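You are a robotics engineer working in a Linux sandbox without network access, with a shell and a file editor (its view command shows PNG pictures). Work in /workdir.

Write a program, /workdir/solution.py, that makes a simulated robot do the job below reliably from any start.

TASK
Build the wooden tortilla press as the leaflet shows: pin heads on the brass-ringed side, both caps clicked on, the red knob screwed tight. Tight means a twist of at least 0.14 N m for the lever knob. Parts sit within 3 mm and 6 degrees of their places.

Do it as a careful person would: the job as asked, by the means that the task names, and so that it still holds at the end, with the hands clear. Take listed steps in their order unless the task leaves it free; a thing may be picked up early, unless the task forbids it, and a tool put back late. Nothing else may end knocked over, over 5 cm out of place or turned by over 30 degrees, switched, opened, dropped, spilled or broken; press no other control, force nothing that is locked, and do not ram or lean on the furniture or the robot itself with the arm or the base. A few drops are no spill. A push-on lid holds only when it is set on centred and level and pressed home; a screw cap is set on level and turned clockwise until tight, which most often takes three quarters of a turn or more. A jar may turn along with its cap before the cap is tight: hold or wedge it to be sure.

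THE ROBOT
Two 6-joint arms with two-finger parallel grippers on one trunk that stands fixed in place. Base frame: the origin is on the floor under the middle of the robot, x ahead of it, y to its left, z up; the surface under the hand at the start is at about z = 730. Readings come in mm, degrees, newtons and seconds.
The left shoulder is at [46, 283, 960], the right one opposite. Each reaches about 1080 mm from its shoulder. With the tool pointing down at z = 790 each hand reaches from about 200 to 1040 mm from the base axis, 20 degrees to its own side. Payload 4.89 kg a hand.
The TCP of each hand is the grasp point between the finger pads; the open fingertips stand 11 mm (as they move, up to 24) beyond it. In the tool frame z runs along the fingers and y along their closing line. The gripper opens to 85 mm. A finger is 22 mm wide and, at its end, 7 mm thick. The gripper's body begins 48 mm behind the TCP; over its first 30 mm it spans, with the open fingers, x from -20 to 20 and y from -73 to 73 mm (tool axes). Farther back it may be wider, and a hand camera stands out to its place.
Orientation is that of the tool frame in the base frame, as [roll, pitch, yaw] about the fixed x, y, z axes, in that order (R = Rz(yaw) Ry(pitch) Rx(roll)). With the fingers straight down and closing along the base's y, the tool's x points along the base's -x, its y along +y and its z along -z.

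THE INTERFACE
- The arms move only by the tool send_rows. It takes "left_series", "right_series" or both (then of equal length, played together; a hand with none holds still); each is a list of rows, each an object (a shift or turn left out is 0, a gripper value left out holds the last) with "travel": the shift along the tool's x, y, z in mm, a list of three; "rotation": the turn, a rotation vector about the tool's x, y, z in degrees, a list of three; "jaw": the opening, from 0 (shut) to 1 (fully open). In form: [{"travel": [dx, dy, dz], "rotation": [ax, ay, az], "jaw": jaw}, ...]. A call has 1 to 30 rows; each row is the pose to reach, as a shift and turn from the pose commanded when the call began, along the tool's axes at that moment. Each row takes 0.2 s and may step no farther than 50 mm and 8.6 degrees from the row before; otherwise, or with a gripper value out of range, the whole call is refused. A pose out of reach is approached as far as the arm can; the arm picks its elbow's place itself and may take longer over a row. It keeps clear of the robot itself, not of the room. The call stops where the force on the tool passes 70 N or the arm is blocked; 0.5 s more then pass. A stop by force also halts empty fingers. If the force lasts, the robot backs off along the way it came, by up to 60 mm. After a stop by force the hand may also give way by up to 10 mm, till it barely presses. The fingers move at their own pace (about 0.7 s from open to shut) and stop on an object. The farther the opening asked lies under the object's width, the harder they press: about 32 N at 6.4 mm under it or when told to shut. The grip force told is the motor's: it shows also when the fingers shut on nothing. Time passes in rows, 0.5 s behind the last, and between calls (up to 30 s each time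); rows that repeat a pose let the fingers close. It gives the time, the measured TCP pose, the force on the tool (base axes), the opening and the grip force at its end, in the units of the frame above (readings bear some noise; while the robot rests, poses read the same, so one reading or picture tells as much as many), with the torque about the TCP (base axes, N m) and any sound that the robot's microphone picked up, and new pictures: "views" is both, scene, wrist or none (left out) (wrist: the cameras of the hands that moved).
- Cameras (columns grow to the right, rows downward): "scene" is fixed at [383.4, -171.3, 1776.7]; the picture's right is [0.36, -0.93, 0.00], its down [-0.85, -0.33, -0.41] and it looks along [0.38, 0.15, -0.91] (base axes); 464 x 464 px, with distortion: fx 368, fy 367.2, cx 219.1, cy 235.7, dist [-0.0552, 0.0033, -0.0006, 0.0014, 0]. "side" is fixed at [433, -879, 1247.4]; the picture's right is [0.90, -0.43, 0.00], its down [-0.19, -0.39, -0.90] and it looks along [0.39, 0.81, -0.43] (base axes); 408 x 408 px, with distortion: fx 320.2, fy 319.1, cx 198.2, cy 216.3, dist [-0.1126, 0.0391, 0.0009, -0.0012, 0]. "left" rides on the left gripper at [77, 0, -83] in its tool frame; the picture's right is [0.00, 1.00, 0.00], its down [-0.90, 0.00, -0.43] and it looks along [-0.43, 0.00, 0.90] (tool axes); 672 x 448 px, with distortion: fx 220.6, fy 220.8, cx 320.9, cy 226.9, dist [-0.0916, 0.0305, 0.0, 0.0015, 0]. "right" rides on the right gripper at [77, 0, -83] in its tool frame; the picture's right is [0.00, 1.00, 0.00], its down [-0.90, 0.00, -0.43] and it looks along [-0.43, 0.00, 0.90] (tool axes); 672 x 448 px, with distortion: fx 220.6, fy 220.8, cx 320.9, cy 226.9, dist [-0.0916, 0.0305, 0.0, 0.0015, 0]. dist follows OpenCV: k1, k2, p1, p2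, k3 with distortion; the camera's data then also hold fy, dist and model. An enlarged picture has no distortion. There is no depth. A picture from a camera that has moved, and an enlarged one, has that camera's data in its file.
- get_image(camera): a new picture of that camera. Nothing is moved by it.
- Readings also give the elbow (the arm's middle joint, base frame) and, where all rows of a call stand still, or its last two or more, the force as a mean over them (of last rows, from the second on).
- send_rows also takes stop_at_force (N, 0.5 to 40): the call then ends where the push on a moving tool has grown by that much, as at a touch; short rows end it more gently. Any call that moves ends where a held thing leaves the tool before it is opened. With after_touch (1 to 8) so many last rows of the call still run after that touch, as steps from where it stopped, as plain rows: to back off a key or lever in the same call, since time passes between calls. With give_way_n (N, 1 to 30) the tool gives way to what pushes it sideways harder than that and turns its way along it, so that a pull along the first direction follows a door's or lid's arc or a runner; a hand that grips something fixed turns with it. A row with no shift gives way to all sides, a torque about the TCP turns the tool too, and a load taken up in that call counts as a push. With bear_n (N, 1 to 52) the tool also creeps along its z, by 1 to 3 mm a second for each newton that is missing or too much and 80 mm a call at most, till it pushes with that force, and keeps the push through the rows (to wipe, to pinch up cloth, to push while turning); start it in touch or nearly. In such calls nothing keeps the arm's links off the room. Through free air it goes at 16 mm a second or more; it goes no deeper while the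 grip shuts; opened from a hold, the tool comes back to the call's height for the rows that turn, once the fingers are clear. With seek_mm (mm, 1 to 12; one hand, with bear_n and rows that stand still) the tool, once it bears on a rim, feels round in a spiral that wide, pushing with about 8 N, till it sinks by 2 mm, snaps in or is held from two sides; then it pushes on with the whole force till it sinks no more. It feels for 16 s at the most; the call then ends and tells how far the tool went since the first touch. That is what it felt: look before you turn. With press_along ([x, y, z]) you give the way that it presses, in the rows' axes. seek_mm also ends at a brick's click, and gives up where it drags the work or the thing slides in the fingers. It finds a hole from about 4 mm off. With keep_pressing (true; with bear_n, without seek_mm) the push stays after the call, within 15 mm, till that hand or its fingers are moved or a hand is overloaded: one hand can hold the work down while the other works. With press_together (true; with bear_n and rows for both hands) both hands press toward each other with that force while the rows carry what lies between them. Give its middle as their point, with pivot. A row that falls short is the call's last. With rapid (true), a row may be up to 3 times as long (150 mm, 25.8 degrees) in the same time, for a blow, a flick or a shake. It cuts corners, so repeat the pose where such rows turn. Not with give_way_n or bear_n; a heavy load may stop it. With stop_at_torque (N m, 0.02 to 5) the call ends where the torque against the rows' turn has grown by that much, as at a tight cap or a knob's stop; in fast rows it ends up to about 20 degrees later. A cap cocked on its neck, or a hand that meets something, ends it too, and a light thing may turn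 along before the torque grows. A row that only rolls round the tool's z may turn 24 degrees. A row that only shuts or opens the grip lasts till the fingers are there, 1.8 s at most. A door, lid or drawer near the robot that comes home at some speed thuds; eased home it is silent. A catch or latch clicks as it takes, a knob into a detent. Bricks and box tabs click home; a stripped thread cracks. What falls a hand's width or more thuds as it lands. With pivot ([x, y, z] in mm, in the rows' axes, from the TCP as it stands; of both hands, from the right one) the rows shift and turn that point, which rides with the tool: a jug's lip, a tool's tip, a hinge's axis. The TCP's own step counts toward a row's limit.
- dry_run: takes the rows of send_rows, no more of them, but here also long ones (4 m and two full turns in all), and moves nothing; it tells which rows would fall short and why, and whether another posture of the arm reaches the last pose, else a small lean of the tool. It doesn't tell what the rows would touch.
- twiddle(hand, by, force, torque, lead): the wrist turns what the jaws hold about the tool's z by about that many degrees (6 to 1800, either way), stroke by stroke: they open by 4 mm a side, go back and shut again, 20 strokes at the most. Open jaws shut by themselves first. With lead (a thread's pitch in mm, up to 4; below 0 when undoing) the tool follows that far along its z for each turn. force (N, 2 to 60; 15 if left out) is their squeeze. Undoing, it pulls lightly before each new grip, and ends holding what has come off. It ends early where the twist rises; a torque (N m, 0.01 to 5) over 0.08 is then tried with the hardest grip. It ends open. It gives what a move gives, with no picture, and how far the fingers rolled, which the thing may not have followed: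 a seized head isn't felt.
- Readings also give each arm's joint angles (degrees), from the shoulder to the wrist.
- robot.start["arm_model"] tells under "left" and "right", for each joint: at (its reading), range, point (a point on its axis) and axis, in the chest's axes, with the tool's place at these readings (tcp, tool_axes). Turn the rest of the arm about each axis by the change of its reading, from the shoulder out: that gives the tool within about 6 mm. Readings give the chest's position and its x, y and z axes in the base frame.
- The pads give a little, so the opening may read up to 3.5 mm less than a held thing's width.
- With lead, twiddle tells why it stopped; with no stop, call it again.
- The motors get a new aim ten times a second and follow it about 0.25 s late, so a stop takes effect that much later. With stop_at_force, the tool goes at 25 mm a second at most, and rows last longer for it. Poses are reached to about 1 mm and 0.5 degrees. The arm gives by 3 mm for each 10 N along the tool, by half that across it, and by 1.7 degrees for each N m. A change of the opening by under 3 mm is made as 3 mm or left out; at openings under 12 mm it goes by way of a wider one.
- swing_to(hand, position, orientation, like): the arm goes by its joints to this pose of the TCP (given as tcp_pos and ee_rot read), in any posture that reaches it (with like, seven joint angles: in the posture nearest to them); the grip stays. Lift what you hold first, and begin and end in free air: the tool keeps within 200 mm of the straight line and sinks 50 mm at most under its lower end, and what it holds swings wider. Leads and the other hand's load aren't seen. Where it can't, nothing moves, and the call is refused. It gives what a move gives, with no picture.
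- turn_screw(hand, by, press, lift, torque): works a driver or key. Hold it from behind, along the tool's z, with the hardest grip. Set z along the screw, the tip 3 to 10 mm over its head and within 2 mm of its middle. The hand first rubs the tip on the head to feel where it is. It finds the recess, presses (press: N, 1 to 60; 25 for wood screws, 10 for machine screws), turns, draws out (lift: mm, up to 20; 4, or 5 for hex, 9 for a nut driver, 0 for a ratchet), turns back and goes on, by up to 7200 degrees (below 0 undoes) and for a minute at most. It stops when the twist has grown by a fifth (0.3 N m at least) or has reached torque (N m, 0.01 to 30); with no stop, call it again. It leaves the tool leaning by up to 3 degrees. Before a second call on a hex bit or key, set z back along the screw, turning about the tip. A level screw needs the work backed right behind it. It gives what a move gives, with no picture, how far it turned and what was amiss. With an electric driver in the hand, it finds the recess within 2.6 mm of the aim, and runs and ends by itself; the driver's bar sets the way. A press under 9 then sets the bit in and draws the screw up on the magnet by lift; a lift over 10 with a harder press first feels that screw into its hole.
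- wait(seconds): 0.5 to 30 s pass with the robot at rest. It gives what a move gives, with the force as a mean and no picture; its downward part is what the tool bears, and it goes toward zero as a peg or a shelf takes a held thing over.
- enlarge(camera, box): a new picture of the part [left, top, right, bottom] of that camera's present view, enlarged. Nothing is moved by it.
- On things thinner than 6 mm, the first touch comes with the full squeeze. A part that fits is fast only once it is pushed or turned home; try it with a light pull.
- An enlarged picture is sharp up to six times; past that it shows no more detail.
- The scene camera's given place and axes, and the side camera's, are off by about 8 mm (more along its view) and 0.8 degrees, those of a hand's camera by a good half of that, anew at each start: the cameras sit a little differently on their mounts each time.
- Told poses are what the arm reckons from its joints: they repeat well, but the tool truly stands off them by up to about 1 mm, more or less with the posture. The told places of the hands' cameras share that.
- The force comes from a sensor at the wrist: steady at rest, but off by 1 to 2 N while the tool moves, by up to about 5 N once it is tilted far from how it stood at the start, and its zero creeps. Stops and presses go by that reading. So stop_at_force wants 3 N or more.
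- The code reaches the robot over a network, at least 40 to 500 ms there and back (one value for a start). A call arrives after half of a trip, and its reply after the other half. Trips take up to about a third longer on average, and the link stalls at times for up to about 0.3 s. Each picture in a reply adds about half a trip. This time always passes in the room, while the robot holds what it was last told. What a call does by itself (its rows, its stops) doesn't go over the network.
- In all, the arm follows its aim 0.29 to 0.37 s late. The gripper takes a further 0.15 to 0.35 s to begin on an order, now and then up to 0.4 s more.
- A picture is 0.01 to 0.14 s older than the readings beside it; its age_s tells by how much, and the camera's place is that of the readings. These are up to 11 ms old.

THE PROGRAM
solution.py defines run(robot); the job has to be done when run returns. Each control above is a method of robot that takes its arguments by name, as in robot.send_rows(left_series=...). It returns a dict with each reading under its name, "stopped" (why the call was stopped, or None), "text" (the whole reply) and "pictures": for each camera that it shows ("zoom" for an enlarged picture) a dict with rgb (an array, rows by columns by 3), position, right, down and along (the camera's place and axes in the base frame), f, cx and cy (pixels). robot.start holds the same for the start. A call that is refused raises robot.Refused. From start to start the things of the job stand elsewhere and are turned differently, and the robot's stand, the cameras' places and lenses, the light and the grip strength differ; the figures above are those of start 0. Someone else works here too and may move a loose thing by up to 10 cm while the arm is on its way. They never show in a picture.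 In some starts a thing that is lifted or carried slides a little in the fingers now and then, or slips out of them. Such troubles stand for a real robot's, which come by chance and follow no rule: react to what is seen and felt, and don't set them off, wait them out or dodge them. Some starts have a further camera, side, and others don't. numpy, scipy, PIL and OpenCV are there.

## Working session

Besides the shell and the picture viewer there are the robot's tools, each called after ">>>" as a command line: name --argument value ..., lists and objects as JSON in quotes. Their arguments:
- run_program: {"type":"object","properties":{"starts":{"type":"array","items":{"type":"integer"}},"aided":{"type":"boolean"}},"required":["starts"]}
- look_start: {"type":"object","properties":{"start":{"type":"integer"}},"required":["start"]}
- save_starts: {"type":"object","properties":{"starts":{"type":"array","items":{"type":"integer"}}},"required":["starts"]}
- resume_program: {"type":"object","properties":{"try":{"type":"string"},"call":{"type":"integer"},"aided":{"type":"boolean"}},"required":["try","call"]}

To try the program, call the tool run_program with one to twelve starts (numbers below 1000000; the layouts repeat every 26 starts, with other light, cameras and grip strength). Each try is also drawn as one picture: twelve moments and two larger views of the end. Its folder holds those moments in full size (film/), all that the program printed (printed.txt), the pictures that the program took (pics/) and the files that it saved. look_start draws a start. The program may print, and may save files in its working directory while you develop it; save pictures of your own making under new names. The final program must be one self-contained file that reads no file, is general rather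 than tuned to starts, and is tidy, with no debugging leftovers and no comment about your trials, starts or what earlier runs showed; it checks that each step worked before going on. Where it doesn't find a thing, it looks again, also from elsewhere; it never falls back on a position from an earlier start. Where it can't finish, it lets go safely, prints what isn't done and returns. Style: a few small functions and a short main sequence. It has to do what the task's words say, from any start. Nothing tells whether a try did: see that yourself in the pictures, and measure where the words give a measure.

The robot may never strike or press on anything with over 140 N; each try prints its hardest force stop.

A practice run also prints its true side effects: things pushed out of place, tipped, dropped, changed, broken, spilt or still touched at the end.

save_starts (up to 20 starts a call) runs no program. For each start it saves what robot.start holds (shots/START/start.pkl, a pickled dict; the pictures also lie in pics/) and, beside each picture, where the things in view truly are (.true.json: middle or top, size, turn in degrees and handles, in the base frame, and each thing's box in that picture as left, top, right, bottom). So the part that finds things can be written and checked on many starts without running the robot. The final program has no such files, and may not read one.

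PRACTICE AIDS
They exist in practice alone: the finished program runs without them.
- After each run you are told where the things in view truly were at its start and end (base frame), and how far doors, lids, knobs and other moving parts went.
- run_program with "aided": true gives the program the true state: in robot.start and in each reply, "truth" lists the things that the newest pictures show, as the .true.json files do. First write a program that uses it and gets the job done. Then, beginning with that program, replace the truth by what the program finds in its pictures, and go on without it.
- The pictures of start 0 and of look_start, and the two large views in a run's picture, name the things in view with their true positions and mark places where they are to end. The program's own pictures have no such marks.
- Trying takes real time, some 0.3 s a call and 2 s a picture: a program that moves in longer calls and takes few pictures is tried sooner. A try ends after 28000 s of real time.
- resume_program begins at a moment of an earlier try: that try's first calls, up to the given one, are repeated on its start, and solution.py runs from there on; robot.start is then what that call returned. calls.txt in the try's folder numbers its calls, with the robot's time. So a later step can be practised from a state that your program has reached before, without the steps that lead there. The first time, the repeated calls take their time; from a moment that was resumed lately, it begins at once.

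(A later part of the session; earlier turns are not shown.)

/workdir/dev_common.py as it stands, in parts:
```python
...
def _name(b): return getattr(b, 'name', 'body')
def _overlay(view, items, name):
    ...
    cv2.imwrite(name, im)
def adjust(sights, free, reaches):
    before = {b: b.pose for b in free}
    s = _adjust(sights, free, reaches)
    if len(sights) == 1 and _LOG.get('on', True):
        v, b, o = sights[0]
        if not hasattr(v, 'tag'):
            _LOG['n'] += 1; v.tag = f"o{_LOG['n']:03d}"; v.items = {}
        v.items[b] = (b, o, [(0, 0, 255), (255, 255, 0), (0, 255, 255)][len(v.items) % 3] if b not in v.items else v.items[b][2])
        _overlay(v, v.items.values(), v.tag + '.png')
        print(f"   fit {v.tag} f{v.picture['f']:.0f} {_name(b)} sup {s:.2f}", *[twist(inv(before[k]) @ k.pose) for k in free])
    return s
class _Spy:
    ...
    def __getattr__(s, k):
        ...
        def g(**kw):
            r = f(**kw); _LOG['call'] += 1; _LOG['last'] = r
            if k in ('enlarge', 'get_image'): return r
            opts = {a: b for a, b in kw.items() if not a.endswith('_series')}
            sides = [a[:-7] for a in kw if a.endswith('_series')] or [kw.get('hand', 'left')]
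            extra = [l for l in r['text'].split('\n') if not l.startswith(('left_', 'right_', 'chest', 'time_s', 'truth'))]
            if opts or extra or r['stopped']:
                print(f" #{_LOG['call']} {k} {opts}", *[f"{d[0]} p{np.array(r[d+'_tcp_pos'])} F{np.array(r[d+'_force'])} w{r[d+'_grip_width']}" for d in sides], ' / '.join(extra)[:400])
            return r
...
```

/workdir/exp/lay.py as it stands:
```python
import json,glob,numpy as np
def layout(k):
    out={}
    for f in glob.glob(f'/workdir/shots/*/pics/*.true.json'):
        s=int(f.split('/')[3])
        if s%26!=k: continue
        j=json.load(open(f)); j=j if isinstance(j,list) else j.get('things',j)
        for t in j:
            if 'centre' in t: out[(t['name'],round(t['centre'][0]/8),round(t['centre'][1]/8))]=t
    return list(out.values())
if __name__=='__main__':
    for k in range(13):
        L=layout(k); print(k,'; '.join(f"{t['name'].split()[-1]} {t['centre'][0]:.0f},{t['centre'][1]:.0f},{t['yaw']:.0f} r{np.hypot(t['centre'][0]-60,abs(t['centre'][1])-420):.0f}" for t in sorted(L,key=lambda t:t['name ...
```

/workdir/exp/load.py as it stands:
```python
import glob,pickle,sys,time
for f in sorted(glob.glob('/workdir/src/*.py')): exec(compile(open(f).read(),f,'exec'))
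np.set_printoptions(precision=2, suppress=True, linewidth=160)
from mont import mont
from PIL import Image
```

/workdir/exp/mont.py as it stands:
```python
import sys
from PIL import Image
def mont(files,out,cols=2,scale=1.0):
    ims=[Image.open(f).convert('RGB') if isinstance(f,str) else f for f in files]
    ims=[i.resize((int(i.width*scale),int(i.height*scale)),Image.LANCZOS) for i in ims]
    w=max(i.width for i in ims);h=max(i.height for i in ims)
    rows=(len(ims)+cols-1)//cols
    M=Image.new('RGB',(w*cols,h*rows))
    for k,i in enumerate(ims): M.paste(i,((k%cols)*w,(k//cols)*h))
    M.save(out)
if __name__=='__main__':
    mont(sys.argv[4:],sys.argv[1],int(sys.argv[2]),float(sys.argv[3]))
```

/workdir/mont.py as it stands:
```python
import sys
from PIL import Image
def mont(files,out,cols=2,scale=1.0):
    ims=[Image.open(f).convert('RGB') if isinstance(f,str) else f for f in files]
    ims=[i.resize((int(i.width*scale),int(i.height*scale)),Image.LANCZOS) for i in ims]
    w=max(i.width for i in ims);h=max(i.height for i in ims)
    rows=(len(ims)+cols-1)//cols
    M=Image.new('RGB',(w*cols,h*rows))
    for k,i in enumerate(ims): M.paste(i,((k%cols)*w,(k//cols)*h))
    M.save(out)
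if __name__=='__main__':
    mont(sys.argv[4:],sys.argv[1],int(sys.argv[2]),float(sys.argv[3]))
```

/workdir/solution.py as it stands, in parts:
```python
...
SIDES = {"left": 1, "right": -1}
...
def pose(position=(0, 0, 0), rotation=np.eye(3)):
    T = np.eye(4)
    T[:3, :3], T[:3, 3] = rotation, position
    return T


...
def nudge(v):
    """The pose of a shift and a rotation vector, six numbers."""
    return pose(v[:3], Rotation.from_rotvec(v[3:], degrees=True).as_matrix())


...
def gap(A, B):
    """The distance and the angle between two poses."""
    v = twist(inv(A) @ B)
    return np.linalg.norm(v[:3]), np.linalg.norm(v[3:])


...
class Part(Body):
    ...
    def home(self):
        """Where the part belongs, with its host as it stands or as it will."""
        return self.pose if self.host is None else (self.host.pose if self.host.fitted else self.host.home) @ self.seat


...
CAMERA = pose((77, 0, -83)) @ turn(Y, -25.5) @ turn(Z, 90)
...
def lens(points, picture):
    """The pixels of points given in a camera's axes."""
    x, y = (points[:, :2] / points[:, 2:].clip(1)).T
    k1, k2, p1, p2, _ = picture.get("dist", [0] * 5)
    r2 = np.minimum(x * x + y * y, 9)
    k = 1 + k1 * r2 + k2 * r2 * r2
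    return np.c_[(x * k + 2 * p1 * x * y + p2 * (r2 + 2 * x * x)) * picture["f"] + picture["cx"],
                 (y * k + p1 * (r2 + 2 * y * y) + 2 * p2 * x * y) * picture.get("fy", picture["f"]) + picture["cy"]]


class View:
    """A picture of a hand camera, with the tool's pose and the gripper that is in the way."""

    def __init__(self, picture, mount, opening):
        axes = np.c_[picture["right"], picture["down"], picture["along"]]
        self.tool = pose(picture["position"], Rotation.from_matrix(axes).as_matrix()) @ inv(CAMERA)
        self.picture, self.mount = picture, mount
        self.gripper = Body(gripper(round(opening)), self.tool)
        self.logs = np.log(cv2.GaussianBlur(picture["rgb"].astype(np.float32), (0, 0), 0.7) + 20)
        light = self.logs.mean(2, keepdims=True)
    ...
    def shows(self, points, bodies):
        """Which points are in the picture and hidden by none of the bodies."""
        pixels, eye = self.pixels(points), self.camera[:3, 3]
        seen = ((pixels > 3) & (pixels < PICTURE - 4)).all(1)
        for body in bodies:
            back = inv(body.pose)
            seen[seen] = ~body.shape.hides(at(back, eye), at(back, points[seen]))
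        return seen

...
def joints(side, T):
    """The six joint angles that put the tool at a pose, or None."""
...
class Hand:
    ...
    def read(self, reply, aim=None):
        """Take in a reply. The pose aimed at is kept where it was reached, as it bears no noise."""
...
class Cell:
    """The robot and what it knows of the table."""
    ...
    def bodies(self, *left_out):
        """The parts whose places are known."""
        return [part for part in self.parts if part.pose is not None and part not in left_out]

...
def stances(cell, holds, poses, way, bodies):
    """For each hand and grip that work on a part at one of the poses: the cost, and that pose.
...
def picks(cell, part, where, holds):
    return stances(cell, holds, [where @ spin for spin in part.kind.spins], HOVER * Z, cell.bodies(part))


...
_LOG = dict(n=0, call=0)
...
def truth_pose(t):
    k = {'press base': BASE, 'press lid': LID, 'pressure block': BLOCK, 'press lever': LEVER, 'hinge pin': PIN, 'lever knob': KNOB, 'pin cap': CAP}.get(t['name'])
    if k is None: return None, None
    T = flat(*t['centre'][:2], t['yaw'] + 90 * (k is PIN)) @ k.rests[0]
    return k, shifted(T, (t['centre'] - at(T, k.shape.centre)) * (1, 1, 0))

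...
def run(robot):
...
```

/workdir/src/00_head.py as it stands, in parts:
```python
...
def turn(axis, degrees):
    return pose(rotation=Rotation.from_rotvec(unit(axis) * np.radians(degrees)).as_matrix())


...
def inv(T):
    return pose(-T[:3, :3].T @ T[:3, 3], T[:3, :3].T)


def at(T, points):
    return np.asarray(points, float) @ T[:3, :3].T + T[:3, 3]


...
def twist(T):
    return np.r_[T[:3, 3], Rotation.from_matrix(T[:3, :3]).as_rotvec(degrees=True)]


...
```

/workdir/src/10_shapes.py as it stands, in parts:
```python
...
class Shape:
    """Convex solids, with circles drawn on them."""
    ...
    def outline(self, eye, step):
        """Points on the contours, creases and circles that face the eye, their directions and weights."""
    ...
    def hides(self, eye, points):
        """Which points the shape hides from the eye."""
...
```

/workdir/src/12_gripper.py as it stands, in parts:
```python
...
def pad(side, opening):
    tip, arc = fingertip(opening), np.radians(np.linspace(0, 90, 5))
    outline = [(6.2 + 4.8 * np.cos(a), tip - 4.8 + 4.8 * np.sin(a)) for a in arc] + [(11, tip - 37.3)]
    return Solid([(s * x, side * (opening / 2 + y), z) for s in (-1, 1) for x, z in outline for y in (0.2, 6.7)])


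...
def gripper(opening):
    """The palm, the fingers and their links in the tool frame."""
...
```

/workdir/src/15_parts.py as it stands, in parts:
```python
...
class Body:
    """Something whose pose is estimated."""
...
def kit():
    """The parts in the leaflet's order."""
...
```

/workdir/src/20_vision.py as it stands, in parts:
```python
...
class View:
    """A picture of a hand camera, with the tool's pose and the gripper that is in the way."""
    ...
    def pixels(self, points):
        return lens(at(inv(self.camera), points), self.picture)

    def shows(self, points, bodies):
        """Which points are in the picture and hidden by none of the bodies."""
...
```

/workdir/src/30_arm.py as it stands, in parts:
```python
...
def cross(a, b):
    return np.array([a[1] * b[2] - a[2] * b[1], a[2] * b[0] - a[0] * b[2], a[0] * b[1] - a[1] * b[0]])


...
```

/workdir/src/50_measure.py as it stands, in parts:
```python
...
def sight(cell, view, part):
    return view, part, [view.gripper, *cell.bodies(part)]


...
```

```bash
cd /workdir; cat > exp/fake.py <<'E'
class Fake:
    class Refused(Exception): pass
    def __init__(s,start,truth=None):
        s.start=dict(start,truth=truth); s.T={d:pose(start[d+'_tcp_pos'],Rotation.from_euler('xyz',start[d+'_ee_rot'],degrees=True).as_matrix()) for d in SIDES}
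        s.w={d:85. for d in SIDES}; s.t=0; s.pics=0; s.expect=lambda d:0
    def reply(s,**k):
        r=dict(stopped=None,text='',**k)
        for d in SIDES:
            r[d+'_tcp_pos']=s.T[d][:3,3].tolist(); r[d+'_ee_rot']=Rotation.from_matrix(s.T[d][:3,:3]).as_euler('xyz',degrees=True).tolist(); r[d+'_grip_width']=s.w[d]; r[d+'_force']=[0,0,0]; r[d+'_torque']=[0,0,0]
        return r
    def send_rows(s,**k):
        for d in SIDES:
            rows=k.get(d+'_series')
            if not rows: continue
            assert len(rows)<=30
            T0=P=s.T[d]
            for r in rows:
                T=T0@nudge(np.r_[r['travel'],r['rotation']]); a,b=gap(P,T); assert a<=50 and b<=8.6,(a,b); P=T
                q=joints(d,T); assert q is not None and abs(q[5])<175,(d,T,q)
                if 'jaw' in r: s.w[d]=r['jaw']*85 if r['jaw']>0 else s.expect(d)
            s.T[d]=T
        s.t+=len(rows)*.2+.5
        return s.reply()
    def pic(s,d):
        s.pics+=1; C=s.T[d]@CAMERA
        return dict(rgb=np.zeros((448,672,3),np.uint8),position=C[:3,3],right=C[:3,0],down=C[:3,1],along=C[:3,2],f=400,cx=336,cy=224)
    def enlarge(s,camera,box): return s.reply(pictures={'zoom':s.pic(camera)})
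    def get_image(s,camera): return s.reply(pictures={camera:s.pic(camera)})
    def twiddle(s,**k): return s.reply()
    def wait(s,**k): return s.reply()
E
cat > exp/t2.py <<'E'
import pickle,sys,time,os
exec(open('/workdir/solution.py').read()); exec(open('/workdir/exp/fake.py').read())
from lay import layout
_adjust=lambda *a:1.; _LOG['on']=False
k=int(sys.argv[1]); R=Fake(pickle.load(open(f'shots/{k}/start.pkl','rb')),layout(k))
_take=take
def take(cell,plan,part): R.expect=lambda d:plan.grip.width; t=time.time(); _take(cell,plan,part); print(time.time()-t0)
t0=time.time()
run(R); print(R.t,R.pics,time.time()-t0)
E
python exp/t2.py 0 2>&1 | grep -v send_rows
```

```text
[('base', array([831., -42., 730.])), ('lid', array([912.47, 206.34, 730.  ])), ('lid pin', array([658.41, 250.21, 739.  ])), ('lid cap', array([743., 105., 730.])), ('block', array([ 863., -262.,  730.])), ('lever', array([ 857.25, -378.21,  730.  ])), ('lever pin', array([701.88, 213.56, 739.  ])), ('lever cap', array([ 713., -165.,  730.])), ('knob', array([ 789., -217.,  730.]))]
Traceback (most recent call last):
  File "/workdir/exp/t2.py", line 9, in <module>
    run(R); print(R.t,R.pics,time.time()-t0)
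    ~~~^^^
  File "<string>", line 895, in run
  File "<string>", line 715, in calibrate
  File "<string>", line 700, in travel
  File "<string>", line 536, in follow
  File "<string>", line 866, in g
TypeError: object of type 'NoneType' has no len()
```

```bash
cd /workdir; cp solution.py /tmp/s.py; sed -n 860,868p solution.py; grep -n "len(rows)" exp/fake.py; python - <<'E'
s=open('exp/t2.py').read()
s=s.replace("exec(open('/workdir/solution.py').read()); exec(open('/workdir/exp/fake.py').read())","for f in('/workdir/solution.py','/workdir/exp/fake.py'): exec(compile(open(f).read(),f,'exec'))")
open('exp/t2.py','w').write(s)
s=open('exp/fake.py').read()
s=s.replace("            s.T[d]=T\n        s.t+=len(rows)*.2+.5","            s.T[d]=T; n=len(rows)\n        s.t+=n*.2+.5")
open('exp/fake.py','w').write(s)
E
python exp/t2.py 0 2>&1 | grep -v send_rows
```

```text
class _Spy:
    def __init__(s, robot): s.robot = robot
    def __getattr__(s, k):
        f = getattr(s.robot, k)
        if k in ('start', 'Refused'): return f
        def g(**kw):
            r = f(**kw); _LOG['call'] += 1; _LOG['last'] = r
            if k in ('enlarge', 'get_image'): return r
            opts = {a: b for a, b in kw.items() if not a.endswith('_series')}
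15:            assert len(rows)<=30
22:        s.t+=len(rows)*.2+.5
[('base', array([831., -42., 730.])), ('lid', array([912.47, 206.34, 730.  ])), ('lid pin', array([658.41, 250.21, 739.  ])), ('lid cap', array([743., 105., 730.])), ('block', array([ 863., -262.,  730.])), ('lever', array([ 857.25, -378.21,  730.  ])), ('lever pin', array([701.88, 213.56, 739.  ])), ('lever cap', array([ 713., -165.,  730.])), ('knob', array([ 789., -217.,  730.]))]
[-4. -4. -4.  0.  0.  0.]
[-4. -4. -4.  0.  0.  0.]
>> #10 fetch  lid
>> #10 shift  lid [left cost 3.6 grip 0.0 to [890. 210. 730.]]
>> #10 take  [left cost 3.6 grip 0.0 to [890. 210. 730.]] lid
0.7388896942138672
>> #20 release left 
>> #22 take  [left cost 2.0 grip 0.8 to [831. -42. 758.]] lid
0.8833804130554199
>> #31 aim  left  
>> #36 aim  left  
-1.5
-1.5
>> #42 release left 
[-0.   0.  -1.5 -0.   0.  -0. ]
>> #45 fetch  lid pin
>> #45 take  [left cost 4.1 grip 0.0 to [937.99 -17.2  793.  ]] lid pin
1.091831922531128
>> #53 aim  left  
>> #55 aim  left  
>> #69 release left 
>> #72 fetch  lid cap
>> #72 take  [right cost 3.4 grip 0.0 to [933.51 -81.25 793.  ]] lid cap
1.4126293659210205
>> #82 aim  right  
>> #84 aim  right  
>> #97 release right 
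152.99999999999991 22 1.6104390621185303
```

```bash
cd /workdir; cat > exp/t3.py <<'E'
import pickle,sys,time,os
for f in('/workdir/solution.py','/workdir/exp/fake.py'): exec(compile(open(f).read(),f,'exec'))
from lay import layout
k=0; R=Fake(pickle.load(open(f'shots/{k}/start.pkl','rb')),layout(k)); cell=Cell(R)
for t in R.start['truth']:
    k,T=truth_pose(t)
    if k: next(p for p in cell.parts if p.kind is k and p.pose is None).pose=T
lid=cell.parts[1]
for g in lid.kind.grips[:16]:
    h=cell.hands[0]
    print(g.cost,g.pose[:3,0],joints('left',lid.pose@g.pose),joints('left',lid.home@g.pose),[round(v[0],1) for v in picks(cell,lid,lid.pose,[(h,g)]).values()],[round(v[0],1) for v in stances(cell,[(h,g)],[lid.home],105*Z,cell.bodies(lid)).values()])
E
python exp/t3.py
```

```text
0.0 [0. 1. 0.] [-5.57 66.45 39.62 90.    0.   54.57] [ -22.26   71.79   24.59   90.     -0.   -161.74] [np.float64(1.1)] []
0.75 [0.   0.97 0.26] [ -2.15  74.64  21.52  99.54 -11.63  50.17] [ -23.68   61.44   50.39   75.84    5.   -160.94] [] [np.float64(2.3)]
0.75 [ 0.    0.97 -0.26] [-9.27 62.96 50.05 81.98 12.72 57.37] None [np.float64(0.4)] []
1.5 [0.   0.87 0.5 ] None [ -25.21   58.5    64.27   61.71   10.42 -161.43] [] []
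1.5 [ 0.    0.87 -0.5 ] [-12.97  62.74  56.51  74.82  26.19  58.42] None [np.float64(0.8)] []
2.25 [0.   0.71 0.71] None [ -26.7    60.26   71.6    47.31   15.84 -163.52] [] []
7.4 [0. 1. 0.] [-3.42 59.75 56.08 80.44 -7.28 53.03] None [np.float64(4.2)] []
7.4 [0. 1. 0.] None [ -18.95   66.18   36.96   86.86  -11.59 -164.73] [] [np.float64(8.3)]
9.8 [0. 1. 0.] [ -1.14  56.4   67.59  71.13 -15.11  52.66] None [np.float64(6.7)] []
9.8 [0. 1. 0.] None [ -15.66   63.24   45.18   84.86  -23.47 -167.27] [] [np.float64(9.6)]
0.0 [ 0. -1.  0.] [  -5.57   66.45   39.62   90.     -0.   -125.43] [-22.26  71.79  24.59  90.     0.    18.26] [np.float64(1.2)] []
0.75 [ 0.   -0.97  0.26] [  -9.27   62.96   50.05   81.98   12.72 -122.63] None [np.float64(0.4)] []
0.75 [ 0.   -0.97 -0.26] [  -2.15   74.64   21.52   99.54  -11.63 -129.83] [-23.68  61.44  50.39  75.84   5.    19.06] [] [np.float64(1.7)]
1.5 [ 0.   -0.87  0.5 ] [ -12.97   62.74   56.51   74.82   26.19 -121.58] None [np.float64(0.8)] []
1.5 [ 0.   -0.87 -0.5 ] None [-25.21  58.5   64.27  61.71  10.42  18.57] [] []
2.25 [ 0.   -0.71  0.71] [ -16.32   65.65   59.32   67.34   39.98 -123.01] None [np.float64(1.1)] []
```

>>> run_program --starts '[0]' --aided true

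```text
start 0: the program crashed; ended at 64 s after 26 calls; force stops 0; side effects: none; picture: runs/007_start0/film.png
truly, at the start (base frame, mm): press base middle [831.0, -42.0, 790.0], turned -94.0 degrees; press lid middle [900.0, 192.0, 759.0], turned 139.0 degrees; pressure block middle [863.0, -262.0, 737.0], turned 148.0 degrees; press lever middle [873.0, -376.0, 749.0], turned -82.0 degrees; hinge pin middle [662.0, 221.0, 737.0], turned 7.0 degrees; hinge pin middle [709.0, 185.0, 737.0], turned 14.0 degrees; lever knob middle [789.0, -217.0, 745.0], turned -44.0 degrees; pin cap middle [743.0, 105.0, 738.0], turned 86.0 degrees; pin cap middle [713.0, -165.0, 738.0], turned 142.0 degrees
truly, at the end (base frame, mm): press base middle [831.0, -42.0, 790.0], turned -94.0 degrees; press lid middle [915.0, 296.0, 759.0], turned -29.0 degrees; pressure block middle [863.0, -262.0, 737.0], turned 148.0 degrees; press lever middle [873.0, -376.0, 749.0], turned -82.0 degrees; hinge pin middle [662.0, 221.0, 737.0], turned 7.0 degrees; hinge pin middle [709.0, 185.0, 737.0], turned 14.0 degrees; lever knob middle [789.0, -217.0, 745.0], turned -44.0 degrees; pin cap middle [743.0, 105.0, 738.0], turned 86.0 degrees; pin cap middle [713.0, -165.0, 738.0], turned 142.0 degrees; rubber seal middle [1000.0, 360.0, 734.0], turned 0.0 degrees; valve bonnet middle [1200.0, 290.0, 827.0], turned 180.0 degrees; check valve leaflet middle [1255.0, 71.0, 863.0], turned 180.0 degrees; domino box middle [400.0, -730.0, 775.0], turned 4.0 degrees
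01 f294 lid sup 0.97 [-1.33  0.22  0.53  0.01  0.01 -0.52]
 #14 send_rows {} l p[909.1 201.4 834.7] F[ 0.7 -0.3 -1. ] w46.0 left joints allow a turn about the tool's z of: [230.0, -120.0]
 #15 send_rows {'stop_at_force': 8} l p[908.5 201.4 779.5] F[ 0.2 -0.8  0.5] w46.0 left joints allow a turn about the tool's z of: [230.0, -120.0]
 #16 send_rows {} l p[908.6 201.5 779.4] F[ 0.  -0.3  0.5] w29.9 left joints allow a turn about the tool's z of: [230.0, -120.0]
 #17 send_rows {} l p[908.8 201.7 799. ] F[ 0.4 -0.2 -5.2] w29.9 left joints allow a turn about the tool's z of: [230.0, -120.0]
 #18 send_rows {} l p[898.4 209.6 803.9] F[ 0.5 -0.5 -6.1] w29.9 left joints allow a turn about the tool's z of: [120.0, -220.0]
 #19 send_rows {} l p[891.8 214.9 799. ] F[-0.1 -0.9 -5.4] w29.9 left joints allow a turn about the tool's z of: [60.0, -290.0]
 #20 send_rows {'stop_at_force': 6} l p[891.1 214.2 779.3] F[ 0.2 -1.  -2. ] w29.9 left joints allow a turn about the tool's z of: [60.0, -290.0]
>> #20 release left 
 #21 send_rows {} l p[891.3 214.3 778.4] F[ 0.9 -0.1  0.4] w45.5 left joints allow a turn about the tool's z of: [60.0, -290.0]
 #22 send_rows {} l p[891.1 214.1 833.4] F[ 0.   0.3 -0.3] w45.5 left joints allow a turn about the tool's z of: [60.0, -290.0]
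>> #22 take  [left cost 2.0 grip 0.8 to [831. -42. 758.]] lid
 #23 send_rows {} l p[891.2 212.7 916.2] F[ 0.6 -0.3  0.7] w45.5 left joints allow a turn about the tool's z of: [140.0, -200.0]
 #24 send_rows {} l p[889.6 211.3 886.8] F[ 0.4 -0.5  1.2] w45.5 left joints allow a turn about the tool's z of: [240.0, -100.0]
 #25 send_rows {} l p[890.  211.4 835.3] F[ 0.7 -0.3  1.1] w45.5 left joints allow a turn about the tool's z of: [240.0, -100.0]
   fit o002 f301 lid sup 0.13 [-1.33  0.75  0.02  0.    0.    1.69]
Traceback (most recent call last):
  File "solution.py", line 898, in run
    hand,seat=fetch(cell,lid)
              ~~~~~^^^^^^^^^^
  File "solution.py", line 879, in g
    return f(*a, **k)
  File "solution.py", line 825, in fetch
    take(cell, plan, part)
    ~~~~^^^^^^^^^^^^^^^^^^
  File "solution.py", line 879, in g
    return f(*a, **k)
  File "solution.py", line 783, in take
    raise Trouble(f"the {part.name} is not where it was")
<run_path>.Trouble: the lid is not where it was
```

```bash
cd /workdir; cat > exp/t4.py <<'E'
exec(open('/workdir/exp/load.py').read())
ims=[]
for k in (1,6):
    L=pickle.load(open(f'runs/006_start{k}/log.pkl','rb'))['log']
    ims+=[Image.fromarray(l['rgb']) for l in L if l['tag']=='survey']
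mont(ims[:6],'v/a.png',2,1)
E
python exp/t4.py
```

```text
(no output)
```

View /workdir/v/a.png

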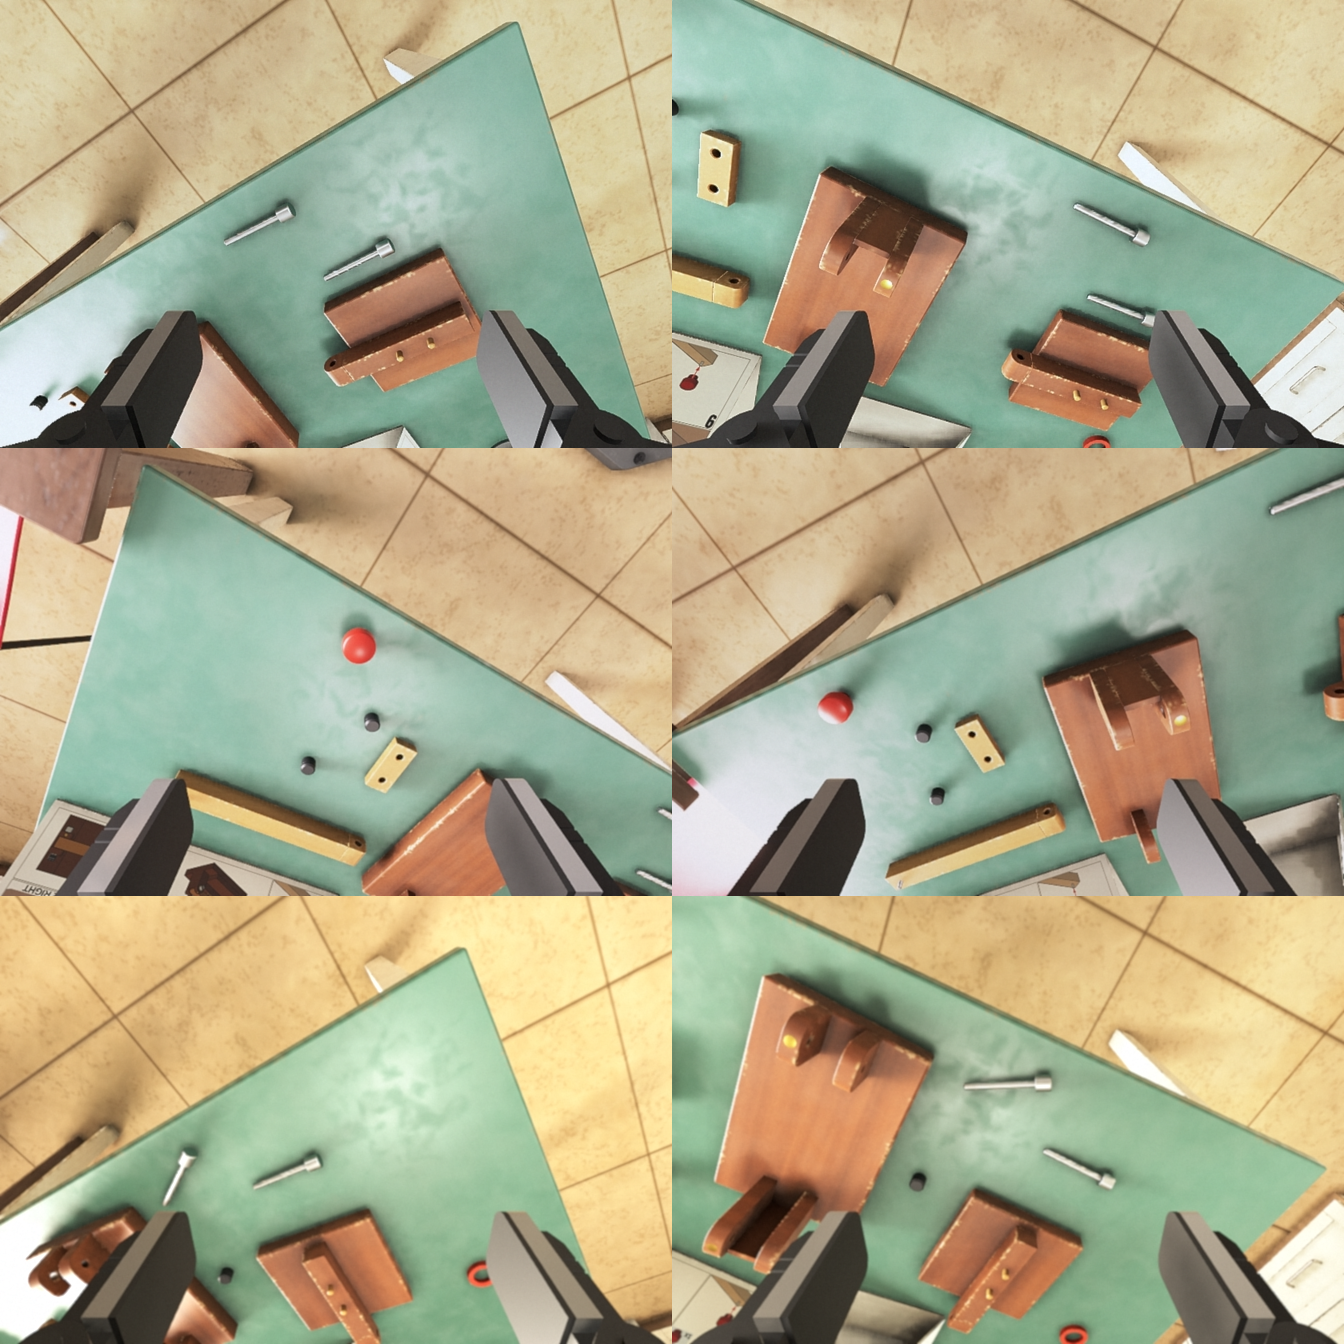

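```bash
cd /workdir; cat > exp/t5.py <<'E'
exec(open('/workdir/exp/load.py').read()); _a=adjust
exec(open('/workdir/dev_common.py').read()); adjust=_a
class H: pass
def load(k):
    d=pickle.load(open(f'runs/006_start{k}/log.pkl','rb')); mounts={}
    for side in SIDES:
        m=mounts[side]=Body(None,CAMERA); S=[]
        for l in d['log']:
            if l['tag']=='pads' and l['side']==side:
                v=View(l,m,l['w']); b=v.gripper.shape.solids
                S.append((v,Body(Shape([pad(s,l['w']) for s in(-1,1)]),v.tool),[Body(Shape(b[2:4]+b[5:]),v.tool)]))
        res=[]
        for sh in product((-4,4),repeat=3):
            m.pose=CAMERA@pose(sh); s=adjust(S,{m:(CAMERA,(5,5,6,.5,.5,.5))},(4,3,2,1.5,1,.7,.5,.5)); res.append((s,m.pose))
        m.pose=max(res,key=lambda r:r[0])[1]
        if __name__=='__main__': print(k,side,np.array(sorted(r[0] for r in res)),twist(inv(CAMERA)@m.pose))
    parts=kit()
    for t in d['truth']:
        kd,T=truth_pose(t)
        if kd: next(p for p in parts if p.kind is kd and p.pose is None).pose=T
    return d,mounts,[p for p in parts if p.pose is not None]
KS=(0,1,2,4,5,6,9,33,37,38)
if __name__=='__main__':
    out={}
    for k in KS:
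        d,mounts,parts=load(k); out[k]=({s:m.pose for s,m in mounts.items()},{p.name:p.pose for p in parts})
        for l in d['log']:
            if l['tag']!='survey': continue
            v=View(l,mounts[l['side']],l['w']); hsv=cv2.cvtColor(l['rgb'].astype(np.float32)/255,cv2.COLOR_RGB2HSV)
            g=hsv[(hsv[...,0]>90)&(hsv[...,0]<200)&(hsv[...,1]>.12)]
            s=f"  T{np.median(g,0)}"
            for p in parts:
                pts={'base':[(x,y,28) for x in(-60,0,60) for y in(-60,0,60)],'lid':[(x,y,22) for x in(-60,60) for y in(-60,0,60)],'block':[(x,y,14) for x in(-9,9) for y in(-30,0,30)],'lever':[(0,y,27) for y in range(-90,120,30)],'knob':[(x,y,32) for x in(-6,6) for y in(-6,6)],'lid cap':[(x,y,17) for x in(-2,2) for y in(-2,2)],'lid pin':[(-4.5,0,z) for z in range(-60,-10,10)]}.get(p.name)
                if pts is None: continue
                P=at(p.pose,pts); P=P[v.shows(P,[v.gripper]+[q for q in parts if q is not p])]
                if len(P)>2:
                    u=v.pixels(P).round().astype(int); c=hsv[u[:,1],u[:,0]]; c[:,0]=(c[:,0]+60)%360-60; c=np.median(c,0); s+=f" {p.name[-3:]} {c[0]:.0f} {c[1]*100:.0f} {c[2]*100:.0f};"
            print(s)
    pickle.dump(out,open('exp/t5.pkl','wb'))
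E
time python exp/t5.py
```

```text
0 left [0.18 0.23 0.24 0.25 0.3  0.95 0.99 0.99] [-4.12  2.33  2.97  0.29  0.5  -0.24]
0 right [0.24 0.31 0.32 0.34 0.39 0.41 0.44 0.44] [ 2.23 -2.38 -4.58  0.1  -0.26 -0.24]
  T[125.81   0.19   0.66] ase 22 44 76; lid 22 56 72; pin 87 16 55; cap 27 11 35;
  T[129.68   0.2    0.62] ase 23 53 74; lid 21 60 68; pin 87 17 46; cap 29 15 35; ock 43 45 84; nob 7 63 84;
  T[132.73   0.2    0.79] ase 22 58 83; ock 44 41 97; ver 44 43 97; nob 6 73 95;
  T[129.73   0.19   0.63] ase 23 52 74; cap 32 14 33; ock 43 44 84; ver 44 37 85; nob 7 64 84;
1 left [0.34 0.34 0.35 0.35 0.37 0.5  0.53 0.99] [-0.11  3.16 -1.55  0.21 -0.01  0.06]
1 right [0.27 0.28 0.31 0.34 0.35 0.35 0.43 0.54] [-1.1   0.17  2.46 -0.2  -0.2  -1.16]
  T[150.     0.21   0.67] ase 20 36 77; lid 21 50 73; pin 147 19 60;
  T[150.7    0.22   0.71] ase 22 50 80; lid 21 55 75; pin 147 18 63; ock 48 29 91;
  T[149.14   0.19   0.76] ase 20 54 81; cap 10 9 48; ock 42 39 92; ver 41 42 92; nob 4 72 87;
  T[143.23   0.18   0.64] ase 20 52 77; pin 140 19 55; cap 6 6 34; ock 41 34 90; ver 41 37 88; nob 4 65 85;
2 left [0.26 0.27 0.37 0.39 0.99 0.99 0.99 0.99] [-3.2  -0.25  3.32  0.44  0.07  0.16]
2 right [0.26 0.3  0.33 0.34 0.37 0.4  0.48 0.69] [-2.45 -5.03 -1.19  0.09  0.13 -0.15]
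  T[152.57   0.27   0.57] ase 27 27 78; lid 20 50 61; pin 142 6 57;
  T[151.87   0.26   0.61] ase 23 47 75; lid 20 53 62; pin 133 6 60; cap 60 3 20; ock 40 38 67;
  T[128.     0.17   0.82] ase 19 57 99; pin 72 17 58; cap 18 11 32; ock 51 39 100; ver 56 38 100; nob 7 66 100;
  T[126.67   0.18   0.64] ase 20 54 91; pin 37 17 46; cap 21 14 23; ock 49 32 100; ver 60 2 100; nob 5 60 99;
4 left [0.24 0.3  0.31 0.35 0.41 0.43 0.66 0.69] [-1.28 -1.69  0.27  0.46  0.32  0.77]
4 right [0.22 0.24 0.24 0.29 0.34 0.35 0.5  0.99] [-1.68  5.89  5.73  0.51  0.02  0.15]
  T[136.36   0.19   0.73] ase 22 34 84; lid 22 54 79; pin 128 17 60; cap 170 5 91;
  T[141.54   0.2    0.71] ase 23 47 80; lid 22 57 76; pin 95 14 62; cap 24 6 37; ver 45 44 88; nob 6 56 89;
  T[156.36   0.2    0.75] ase 21 51 69; cap 15 6 37; ock 49 32 84; ver 46 39 84; nob 7 56 77;
  T[151.58   0.2    0.72] ase 23 45 78; lid 20 52 68; pin 137 20 50; cap 17 4 36; ock 51 15 87; ver 46 40 86; nob 4 53 84;
5 left [0.26 0.31 0.32 0.39 0.41 0.44 0.44 0.56] [-2.41  1.73  6.54 -0.01  0.8  -0.15]
5 right [0.25 0.25 0.27 0.32 0.32 0.69 0.97 0.98] [2.24 3.32 0.63 0.38 0.36 0.47]
  T[150.     0.24   0.6 ] ase 16 21 76; lid 22 51 68; pin 161 22 54; ock 49 10 85;
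  T[153.66   0.25   0.6 ] ase 22 49 71; lid 22 58 67; pin 134 16 53; cap 156 29 52; ock 44 38 81;
  T[160.8    0.24   0.75] ase 21 53 76; pin 156 27 55; cap 103 9 35; ock 43 40 90; ver 44 37 91; nob 6 58 87;
  T[158.82   0.23   0.69] ase 22 48 81; pin 150 21 58; cap 163 19 36; ock 43 36 92; ver 223 3 99; nob 14 27 83;
6 left [0.24 0.3  0.32 0.33 0.34 0.36 0.36 0.95] [-0.59  2.84  5.33  0.17 -0.02 -0.03]
6 right [0.23 0.3  0.33 0.34 0.61 0.86 0.96 0.98] [ 0.63 -0.46  3.44  0.12  0.44 -0.39]
  T[120.     0.19   0.77] lid 21 58 80; pin 83 11 69;
  T[121.58   0.2    0.72] ase 23 55 88; lid 21 60 75; pin 78 12 66;
  T[126.32   0.2    0.85] ase 22 57 93; pin 120 20 65; cap 33 14 51; ock 51 41 100; ver 52 45 100; nob 10 64 93;
  T[123.16   0.2    0.66] ase 22 55 82; lid 19 57 68; pin 101 14 61; cap 40 11 66; ock 46 38 94; ver 47 28 97; nob 41 45 75;
9 left [0.27 0.36 0.37 0.38 0.8  0.98 0.98 0.98] [ 2.69  1.14 -3.38  0.22  0.32  0.2 ]
9 right [0.23 0.3  0.31 0.34 0.45 0.71 0.99 0.99] [ 3.02  0.21 -5.85  0.08  0.21 -0.1 ]
  T[125.81   0.18   0.68] ase 24 25 85; lid 21 55 73; pin 120 15 61; cap 66 5 78;
  T[128.82   0.2    0.66] ase 22 55 78; lid 21 59 73; pin 115 17 57; cap 31 11 36; ock 41 41 89; nob 7 62 90;
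  T[93.49  0.2   0.85] ase 20 63 97; cap 22 30 41; ock 43 50 99; ver 46 47 100; nob 8 73 100;
  T[91.36  0.23  0.74] ase 21 61 100; lid 22 64 100; pin 75 25 54; cap 20 30 51; ock 43 49 100; ver 54 25 100; nob 9 64 100;
33 left [0.4  0.43 0.43 0.53 0.91 0.99 0.99 0.99] [ 3.71 -0.42  0.72 -0.21 -0.23 -0.21]
33 right [0.31 0.35 0.35 0.38 0.38 0.38 0.4  0.46] [ 4.63 -2.29  2.51 -0.4   0.2   2.55]
  T[140.     0.2    0.72] ase 18 50 75; lid 19 54 79; pin 142 20 63; cap 129 11 42;
  T[142.94   0.21   0.68] ase 20 53 81; lid 20 57 74; pin 117 15 60; cap 38 12 37; ock 40 43 92;
  T[143.68   0.2    0.79] ase 21 54 91; ock 43 42 99; ver 44 40 100; nob 12 50 91;
  T[135.     0.19   0.73] ase 20 54 89; lid 18 56 76; cap 103 16 58; ock 41 46 100; ver 45 28 100;
37 left [0.21 0.22 0.26 0.29 0.33 0.45 0.92 0.99] [-1.03  2.38  7.58  0.21 -0.01  0.07]
37 right [0.18 0.2  0.24 0.25 0.52 0.55 0.99 0.99] [ 4.09 -1.51  4.79  0.11  0.3  -0.1 ]
  T[90.97  0.24  0.52] ase 19 60 99; lid 17 68 89; pin 48 31 51; cap 22 32 89; nob 15 50 99;
  T[nan nan nan] ase 18 67 79; lid 17 70 74; pin 58 26 44; cap 20 35 35; ock 30 62 94; nob 6 79 93;
  T[132.63   0.2    0.72] ase 21 56 80; cap 27 13 34; ock 41 48 97; ver 39 47 96; nob 8 63 95;
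  T[130.29   0.19   0.71] ase 21 54 82; cap 31 10 36; ock 41 49 97; ver 39 45 96; nob 5 69 94;
38 left [0.24 0.28 0.34 0.39 0.39 0.47 0.56 0.99] [ 2.41 -2.08  2.7   0.37 -0.19 -0.11]
38 right [0.19 0.23 0.27 0.31 0.61 0.72 0.99 0.99] [ 2.52 -2.38  3.69 -0.1   0.13 -0.01]
  T[128.28   0.19   0.64] ase 22 49 72; lid 21 56 70; pin 53 15 47; ock 46 8 91;
  T[128.28   0.2    0.6 ] ase 20 56 67; lid 20 59 65; pin 117 16 49; ock 40 45 84;
  T[123.08   0.2    0.75] ase 21 58 82; cap 36 12 40; ock 41 48 99; ver 40 53 100; nob 6 71 99;
  T[120.     0.19   0.63] ase 21 58 71; lid 20 57 67; pin 117 19 47; cap 37 14 31; ock 39 51 87; ver 41 39 89; nob 6 51 89;
numpy/_core/fromnumeric.py:3860: RuntimeWarning: Mean of empty slice.
  return _methods._mean(a, axis=axis, dtype=dtype,
numpy/_core/_methods.py:136: RuntimeWarning: invalid value encountered in divide
  ret = um.true_divide(

real	0m9.690s
user	0m8.172s
sys	0m0.406s
```

```bash
cd /workdir; cat > src/20_vision.py <<'E'
# ---------------------------------------------------------------- pictures

CAMERA = pose((77, 0, -83)) @ turn(Y, -25.5) @ turn(Z, 90)
PICTURE = np.array([672, 448])
TRIALS = np.random.default_rng(0).uniform(-2, 2, (5000, 6))

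Probe = namedtuple("Probe", "points slopes weights scale offsets strength places")


def lens(points, picture):
    """The pixels of points given in a camera's axes."""
    x, y = (points[:, :2] / points[:, 2:].clip(1)).T
    k1, k2, p1, p2, _ = picture.get("dist", [0] * 5)
    r2 = np.minimum(x * x + y * y, 9)
    k = 1 + k1 * r2 + k2 * r2 * r2
    return np.c_[(x * k + 2 * p1 * x * y + p2 * (r2 + 2 * x * x)) * picture["f"] + picture["cx"],
                 (y * k + p1 * (r2 + 2 * y * y) + 2 * p2 * x * y) * picture.get("fy", picture["f"]) + picture["cy"]]


def sample(image, pixels, border=cv2.BORDER_REPLICATE):
    return cv2.remap(image, pixels.astype(np.float32), None, cv2.INTER_LINEAR, borderMode=border)


class View:
    """A picture of a hand camera, with the tool's pose and the gripper that is in the way."""

    def __init__(self, picture, mount, opening):
        axes = np.c_[picture["right"], picture["down"], picture["along"]]
        self.tool = pose(picture["position"], Rotation.from_matrix(axes).as_matrix()) @ inv(CAMERA)
        self.picture, self.mount = picture, mount
        self.gripper = Body(gripper(round(opening)), self.tool)
        self.logs = np.log(cv2.GaussianBlur(picture["rgb"].astype(np.float32), (0, 0), 0.7) + 20)
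        light = self.logs.mean(2, keepdims=True)
        self.contrast = 2 * (self.logs - light) + 0.7 * light

    @property
    def camera(self):
        return self.tool @ self.mount.pose

    def pixels(self, points):
        return lens(at(inv(self.camera), points), self.picture)

    def shows(self, points, bodies):
        """Which points are in the picture and hidden by none of the bodies."""
        pixels, eye = self.pixels(points), self.camera[:3, 3]
        seen = ((pixels > 3) & (pixels < PICTURE - 4)).all(1)
        for body in bodies:
            back = inv(body.pose)
            seen[seen] = ~body.shape.hides(at(back, eye), at(back, points[seen]))
        return seen

    def edges(self, pixels, normals, reach):
        """Along each normal: the steps taken, the strength of an edge at each (0 to 1) and its exact place."""
        step = 0.5 if reach < 10 else 1.0
        offsets = step * np.arange(-(reach // step) - 4, reach // step + 5)
        across = pixels[:, None] + offsets[:, None] * normals[:, None]
        aside = (normals[:, ::-1] * (2, -2))[:, None]
        profile = sum(sample(self.contrast, across + k * aside) for k in (-1, 0, 1)) / 3
        slope = np.linalg.norm(gaussian_filter1d(profile, 1, axis=1, order=1), axis=2) / step
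        before, here, after = slope[:, :-2], slope[:, 1:-1], slope[:, 2:]
        fraction = (before - after) / np.minimum(2 * (before - 2 * here + after), -1e-9)
        return (offsets[1:-1], (here > before) * (here >= after) * here / (here + 0.05),
                offsets[1:-1] + step * fraction.clip(-1, 1))

    def probe(self, body, others, reach):
        """The edges within reach (mm) of points on a body's outline; None where it is out of sight.
        The slopes tell how a shift of a point moves it toward them; the scale is in pixels per mm."""
        eye = at(inv(body.pose), self.camera[:3, 3])
        scale = self.picture["f"] / max(np.linalg.norm(body.shape.centre - eye), 0.8 * body.shape.radius)
        points, ways, weights, lifted = body.shape.outline(eye, 6 / scale)
        seen = self.shows(at(body.pose, lifted), [body, *others])
        if seen.sum() < 4:
            return None
        points, ways = at(body.pose, points[seen]), ways[seen] @ body.pose[:3, :3].T
        pixels = self.pixels(points)
        slopes = np.stack([self.pixels(points + 0.1 * axis) - pixels for axis in (X, Y, Z)], 2) / 0.1
        tangents = (slopes @ ways[..., None])[..., 0]
        lengths = np.linalg.norm(tangents, axis=1) + 1e-9
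        normals = tangents[:, ::-1] * (1, -1) / lengths[:, None]
        offsets, strength, places = self.edges(pixels, normals, max(2.5, reach * scale))
        return Probe(points, (normals[:, None] @ slopes)[:, 0] / scale, weights[seen] * np.minimum(1, lengths / scale),
                     scale, offsets / scale, strength, places / scale)


def probes(sights, mover, frame, reach):
    """The probe of each sight, and how a nudge of the mover in the frame shifts its points."""
    for view, body, others in sights:
        probe = view.probe(body, others, reach)
        if probe:
            sign, axes = (1, frame) if mover is body else (-1, view.tool @ frame)
            local = probe.slopes @ axes[:3, :3]
            yield probe, sign * np.c_[local, np.radians(np.cross(at(inv(axes), probe.points), local))]


def scan(sights, mover, frame, trials):
    """The trial nudge that puts most of the outline near edges."""
    scores = np.zeros(len(trials))
    for probe, rows in probes(sights, mover, frame, 2 + 1.5 * abs(trials).max()):
        step = probe.offsets[1] - probe.offsets[0]
        slack = np.hypot(0.06 * abs(trials).max(), 1 / probe.scale) / step
        near = np.max([np.roll(probe.strength, k, 1) * np.exp(-0.5 * (k / slack) ** 2)
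                       for k in range(-int(2 * slack), int(2 * slack) + 1)], 0)
        index = ((trials @ rows.T - probe.offsets[0]) / step).round().astype(int).clip(0, len(probe.offsets) - 1)
        scores += near[np.arange(len(rows)), index] @ probe.weights
    return trials[scores.argmax()]


def adjust(sights, mover, frame, tolerances):
    """Fit the pose of a body, or of a camera's mount, to the edges in pictures.

    A sight is a view, a body and the bodies that may hide it. The tolerances are three shifts and
    three turns in the frame. Gives the share of the outline that lies on edges in the end.
    """
    first, prior = mover.pose, np.array(tolerances, float) ** -2
    change, support = scan(sights, mover, frame, TRIALS * tolerances), 0.0
    for reach in (1.5, 1.2, 1, 0.7, 0.5, 0.5):
        mover.pose = frame @ nudge(change) @ inv(frame) @ first
        normal, push, hits, total = np.diag(prior), -prior * change, 0.0, 1e-9
        for probe, rows in probes(sights, mover, frame, 2.5 * reach):
            width = max(reach, 1 / probe.scale)
            best = np.arange(len(rows)), (probe.strength * np.exp(-(probe.offsets / width) ** 2 / 4)).argmax(1)
            misses, strength = probe.places[best], probe.strength[best]
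            trust = probe.weights * strength / (1 + (misses / 0.6 / width) ** 2) / (0.12 + (1.2 / probe.scale) ** 2)
            normal, push = normal + rows.T @ (rows * trust[:, None]), push + rows.T @ (trust * misses)
            hits += probe.weights @ ((strength > 0.25) & (abs(misses) < 0.25 + 0.9 / probe.scale))
            total += probe.weights.sum()
        change, support = change + np.linalg.solve(normal, push), hits / total
    mover.pose = frame @ nudge(change) @ inv(frame) @ first
    return support
E
python - <<'E'
s=open('/workdir/dev_common.py').read()
i=s.index('def adjust(sights'); j=s.index('class _Spy')
s=s[:i]+'''def adjust(sights, mover, frame, tolerances):
    before = mover.pose
    s = _adjust(sights, mover, frame, tolerances)
    if len(sights) == 1 and _LOG.get('on', True):
        v, b, o = sights[0]
        if not hasattr(v, 'tag'):
            _LOG['n'] += 1; v.tag = f"o{_LOG['n']:03d}"; v.items = {}
        v.items[b] = (b, o, [(0, 0, 255), (255, 255, 0), (0, 255, 255)][len(v.items) % 3] if b not in v.items else v.items[b][2])
        _overlay(v, v.items.values(), v.tag + '.png')
        print(f"   fit {v.tag} f{v.picture['f']:.0f} {_name(b)} sup {s:.2f}", twist(inv(before) @ mover.pose))
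    return s
'''+s[j:]
s=s.replace("('left_', 'right_', 'chest'","('left', 'right', 'chest'")
open('/workdir/dev_common.py','w').write(s)
s=open('/workdir/exp/t5.py').read()
i=s.index("        res=[]"); j=s.index("    parts=kit()")
s=s[:i]+'''        res=[adjust(S,m,m.pose,t) for t in((5,5,6,.4,.4,.4),)]
        if __name__=='__main__': print(k,side,np.array(res),twist(inv(CAMERA)@m.pose))
'''+s[j:]
i=s.index("        for l in d['log']:\n            if l['tag']!='survey'"); j=s.index("    pickle.dump(out")
s=s[:i]+s[j:]
open('/workdir/exp/t5.py','w').write(s)
E
time python exp/t5.py
```

```text
0 left [0.99] [-3.97  2.2   3.01  0.22  0.44 -0.21]
0 right [0.98] [ 0.59 -2.53 -8.75  0.21 -0.05 -0.33]
1 left [0.99] [ 0.01  3.   -1.51  0.11 -0.07  0.07]
1 right [0.99] [-0.66 -1.05  5.84  0.22  0.23 -0.07]
2 left [0.99] [-3.16 -0.31  3.34  0.4   0.04  0.16]
2 right [0.99] [-2.05 -7.77  5.23  0.38 -0.1  -0.19]
4 left [0.99] [-0.87 -3.01  0.16  0.26 -0.01  0.13]
4 right [0.99] [-1.65  5.74  5.78  0.42  0.    0.15]
5 left [0.99] [-1.08  2.01  6.71  0.09  0.17 -0.16]
5 right [0.98] [2.24 3.12 0.71 0.27 0.36 0.46]
6 left [0.99] [-0.34  2.68  5.34  0.06 -0.13  0.01]
6 right [0.99] [ 0.72 -0.56  3.49  0.06  0.41 -0.37]
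9 left [0.98] [ 2.71  1.09 -3.36  0.2   0.3   0.19]
9 right [0.99] [ 3.03  0.21 -5.85  0.08  0.21 -0.09]
33 left [0.99] [ 3.63 -0.32  0.68 -0.16 -0.2  -0.22]
33 right [0.98] [-1.04 -0.69 -7.17  0.27  0.56 -0.11]
37 left [0.99] [-1.01  2.31  7.61  0.16 -0.02  0.07]
37 right [0.94] [ 4.14 -1.49  4.9   0.14  0.28 -0.09]
38 left [0.99] [ 2.34 -2.14  2.72  0.33 -0.16 -0.13]
38 right [0.9] [ 2.55 -2.3   3.78 -0.03  0.13  0.01]
real	0m2.903s
user	0m3.742s
sys	0m0.406s
```

```bash
cd /workdir; cat > exp/t6.py <<'E'
exec(open('/workdir/exp/load.py').read())
A=[]
for f in glob.glob('shots/*/start.pkl'):
    s=pickle.load(open(f,'rb'))
    for d in SIDES:
        p=s['pictures'][d]; T=pose(s[d+'_tcp_pos'],Rotation.from_euler('xyz',s[d+'_ee_rot'],degrees=True).as_matrix())
        v=View(p,None,85); A.append(twist(inv(T)@v.tool))
A=np.array(A); print(A[::2].mean(0),A[::2].std(0),A[1::2].mean(0),A[1::2].std(0)); print(p['position'],p['right'],p['down'])
A=[]
for k in (0,1,2,4,5,6,9,33,37,38):
    for l in pickle.load(open(f'runs/006_start{k}/log.pkl','rb'))['log']:
        A.append(twist(inv(l['T'])@View(l,None,85).tool))
print(np.mean(A,0),np.std(A,0))
E
python exp/t6.py
```

```text
[-0.14  0.02 -0.17  0.01 -0.   -0.02] [0.38 0.34 0.19 0.05 0.05 0.07] [-0.09 -0.03 -0.33 -0.    0.01 -0.02] [0.56 0.52 0.18 0.05 0.05 0.06]
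[ 410.7 -337.5 1161.7] [-0.  1.  0.] [0.9  0.   0.43]
[-0.02  0.05 -0.21  0.   -0.01 -0.03] [0.58 0.43 0.28 0.08 0.06 0.09]
```

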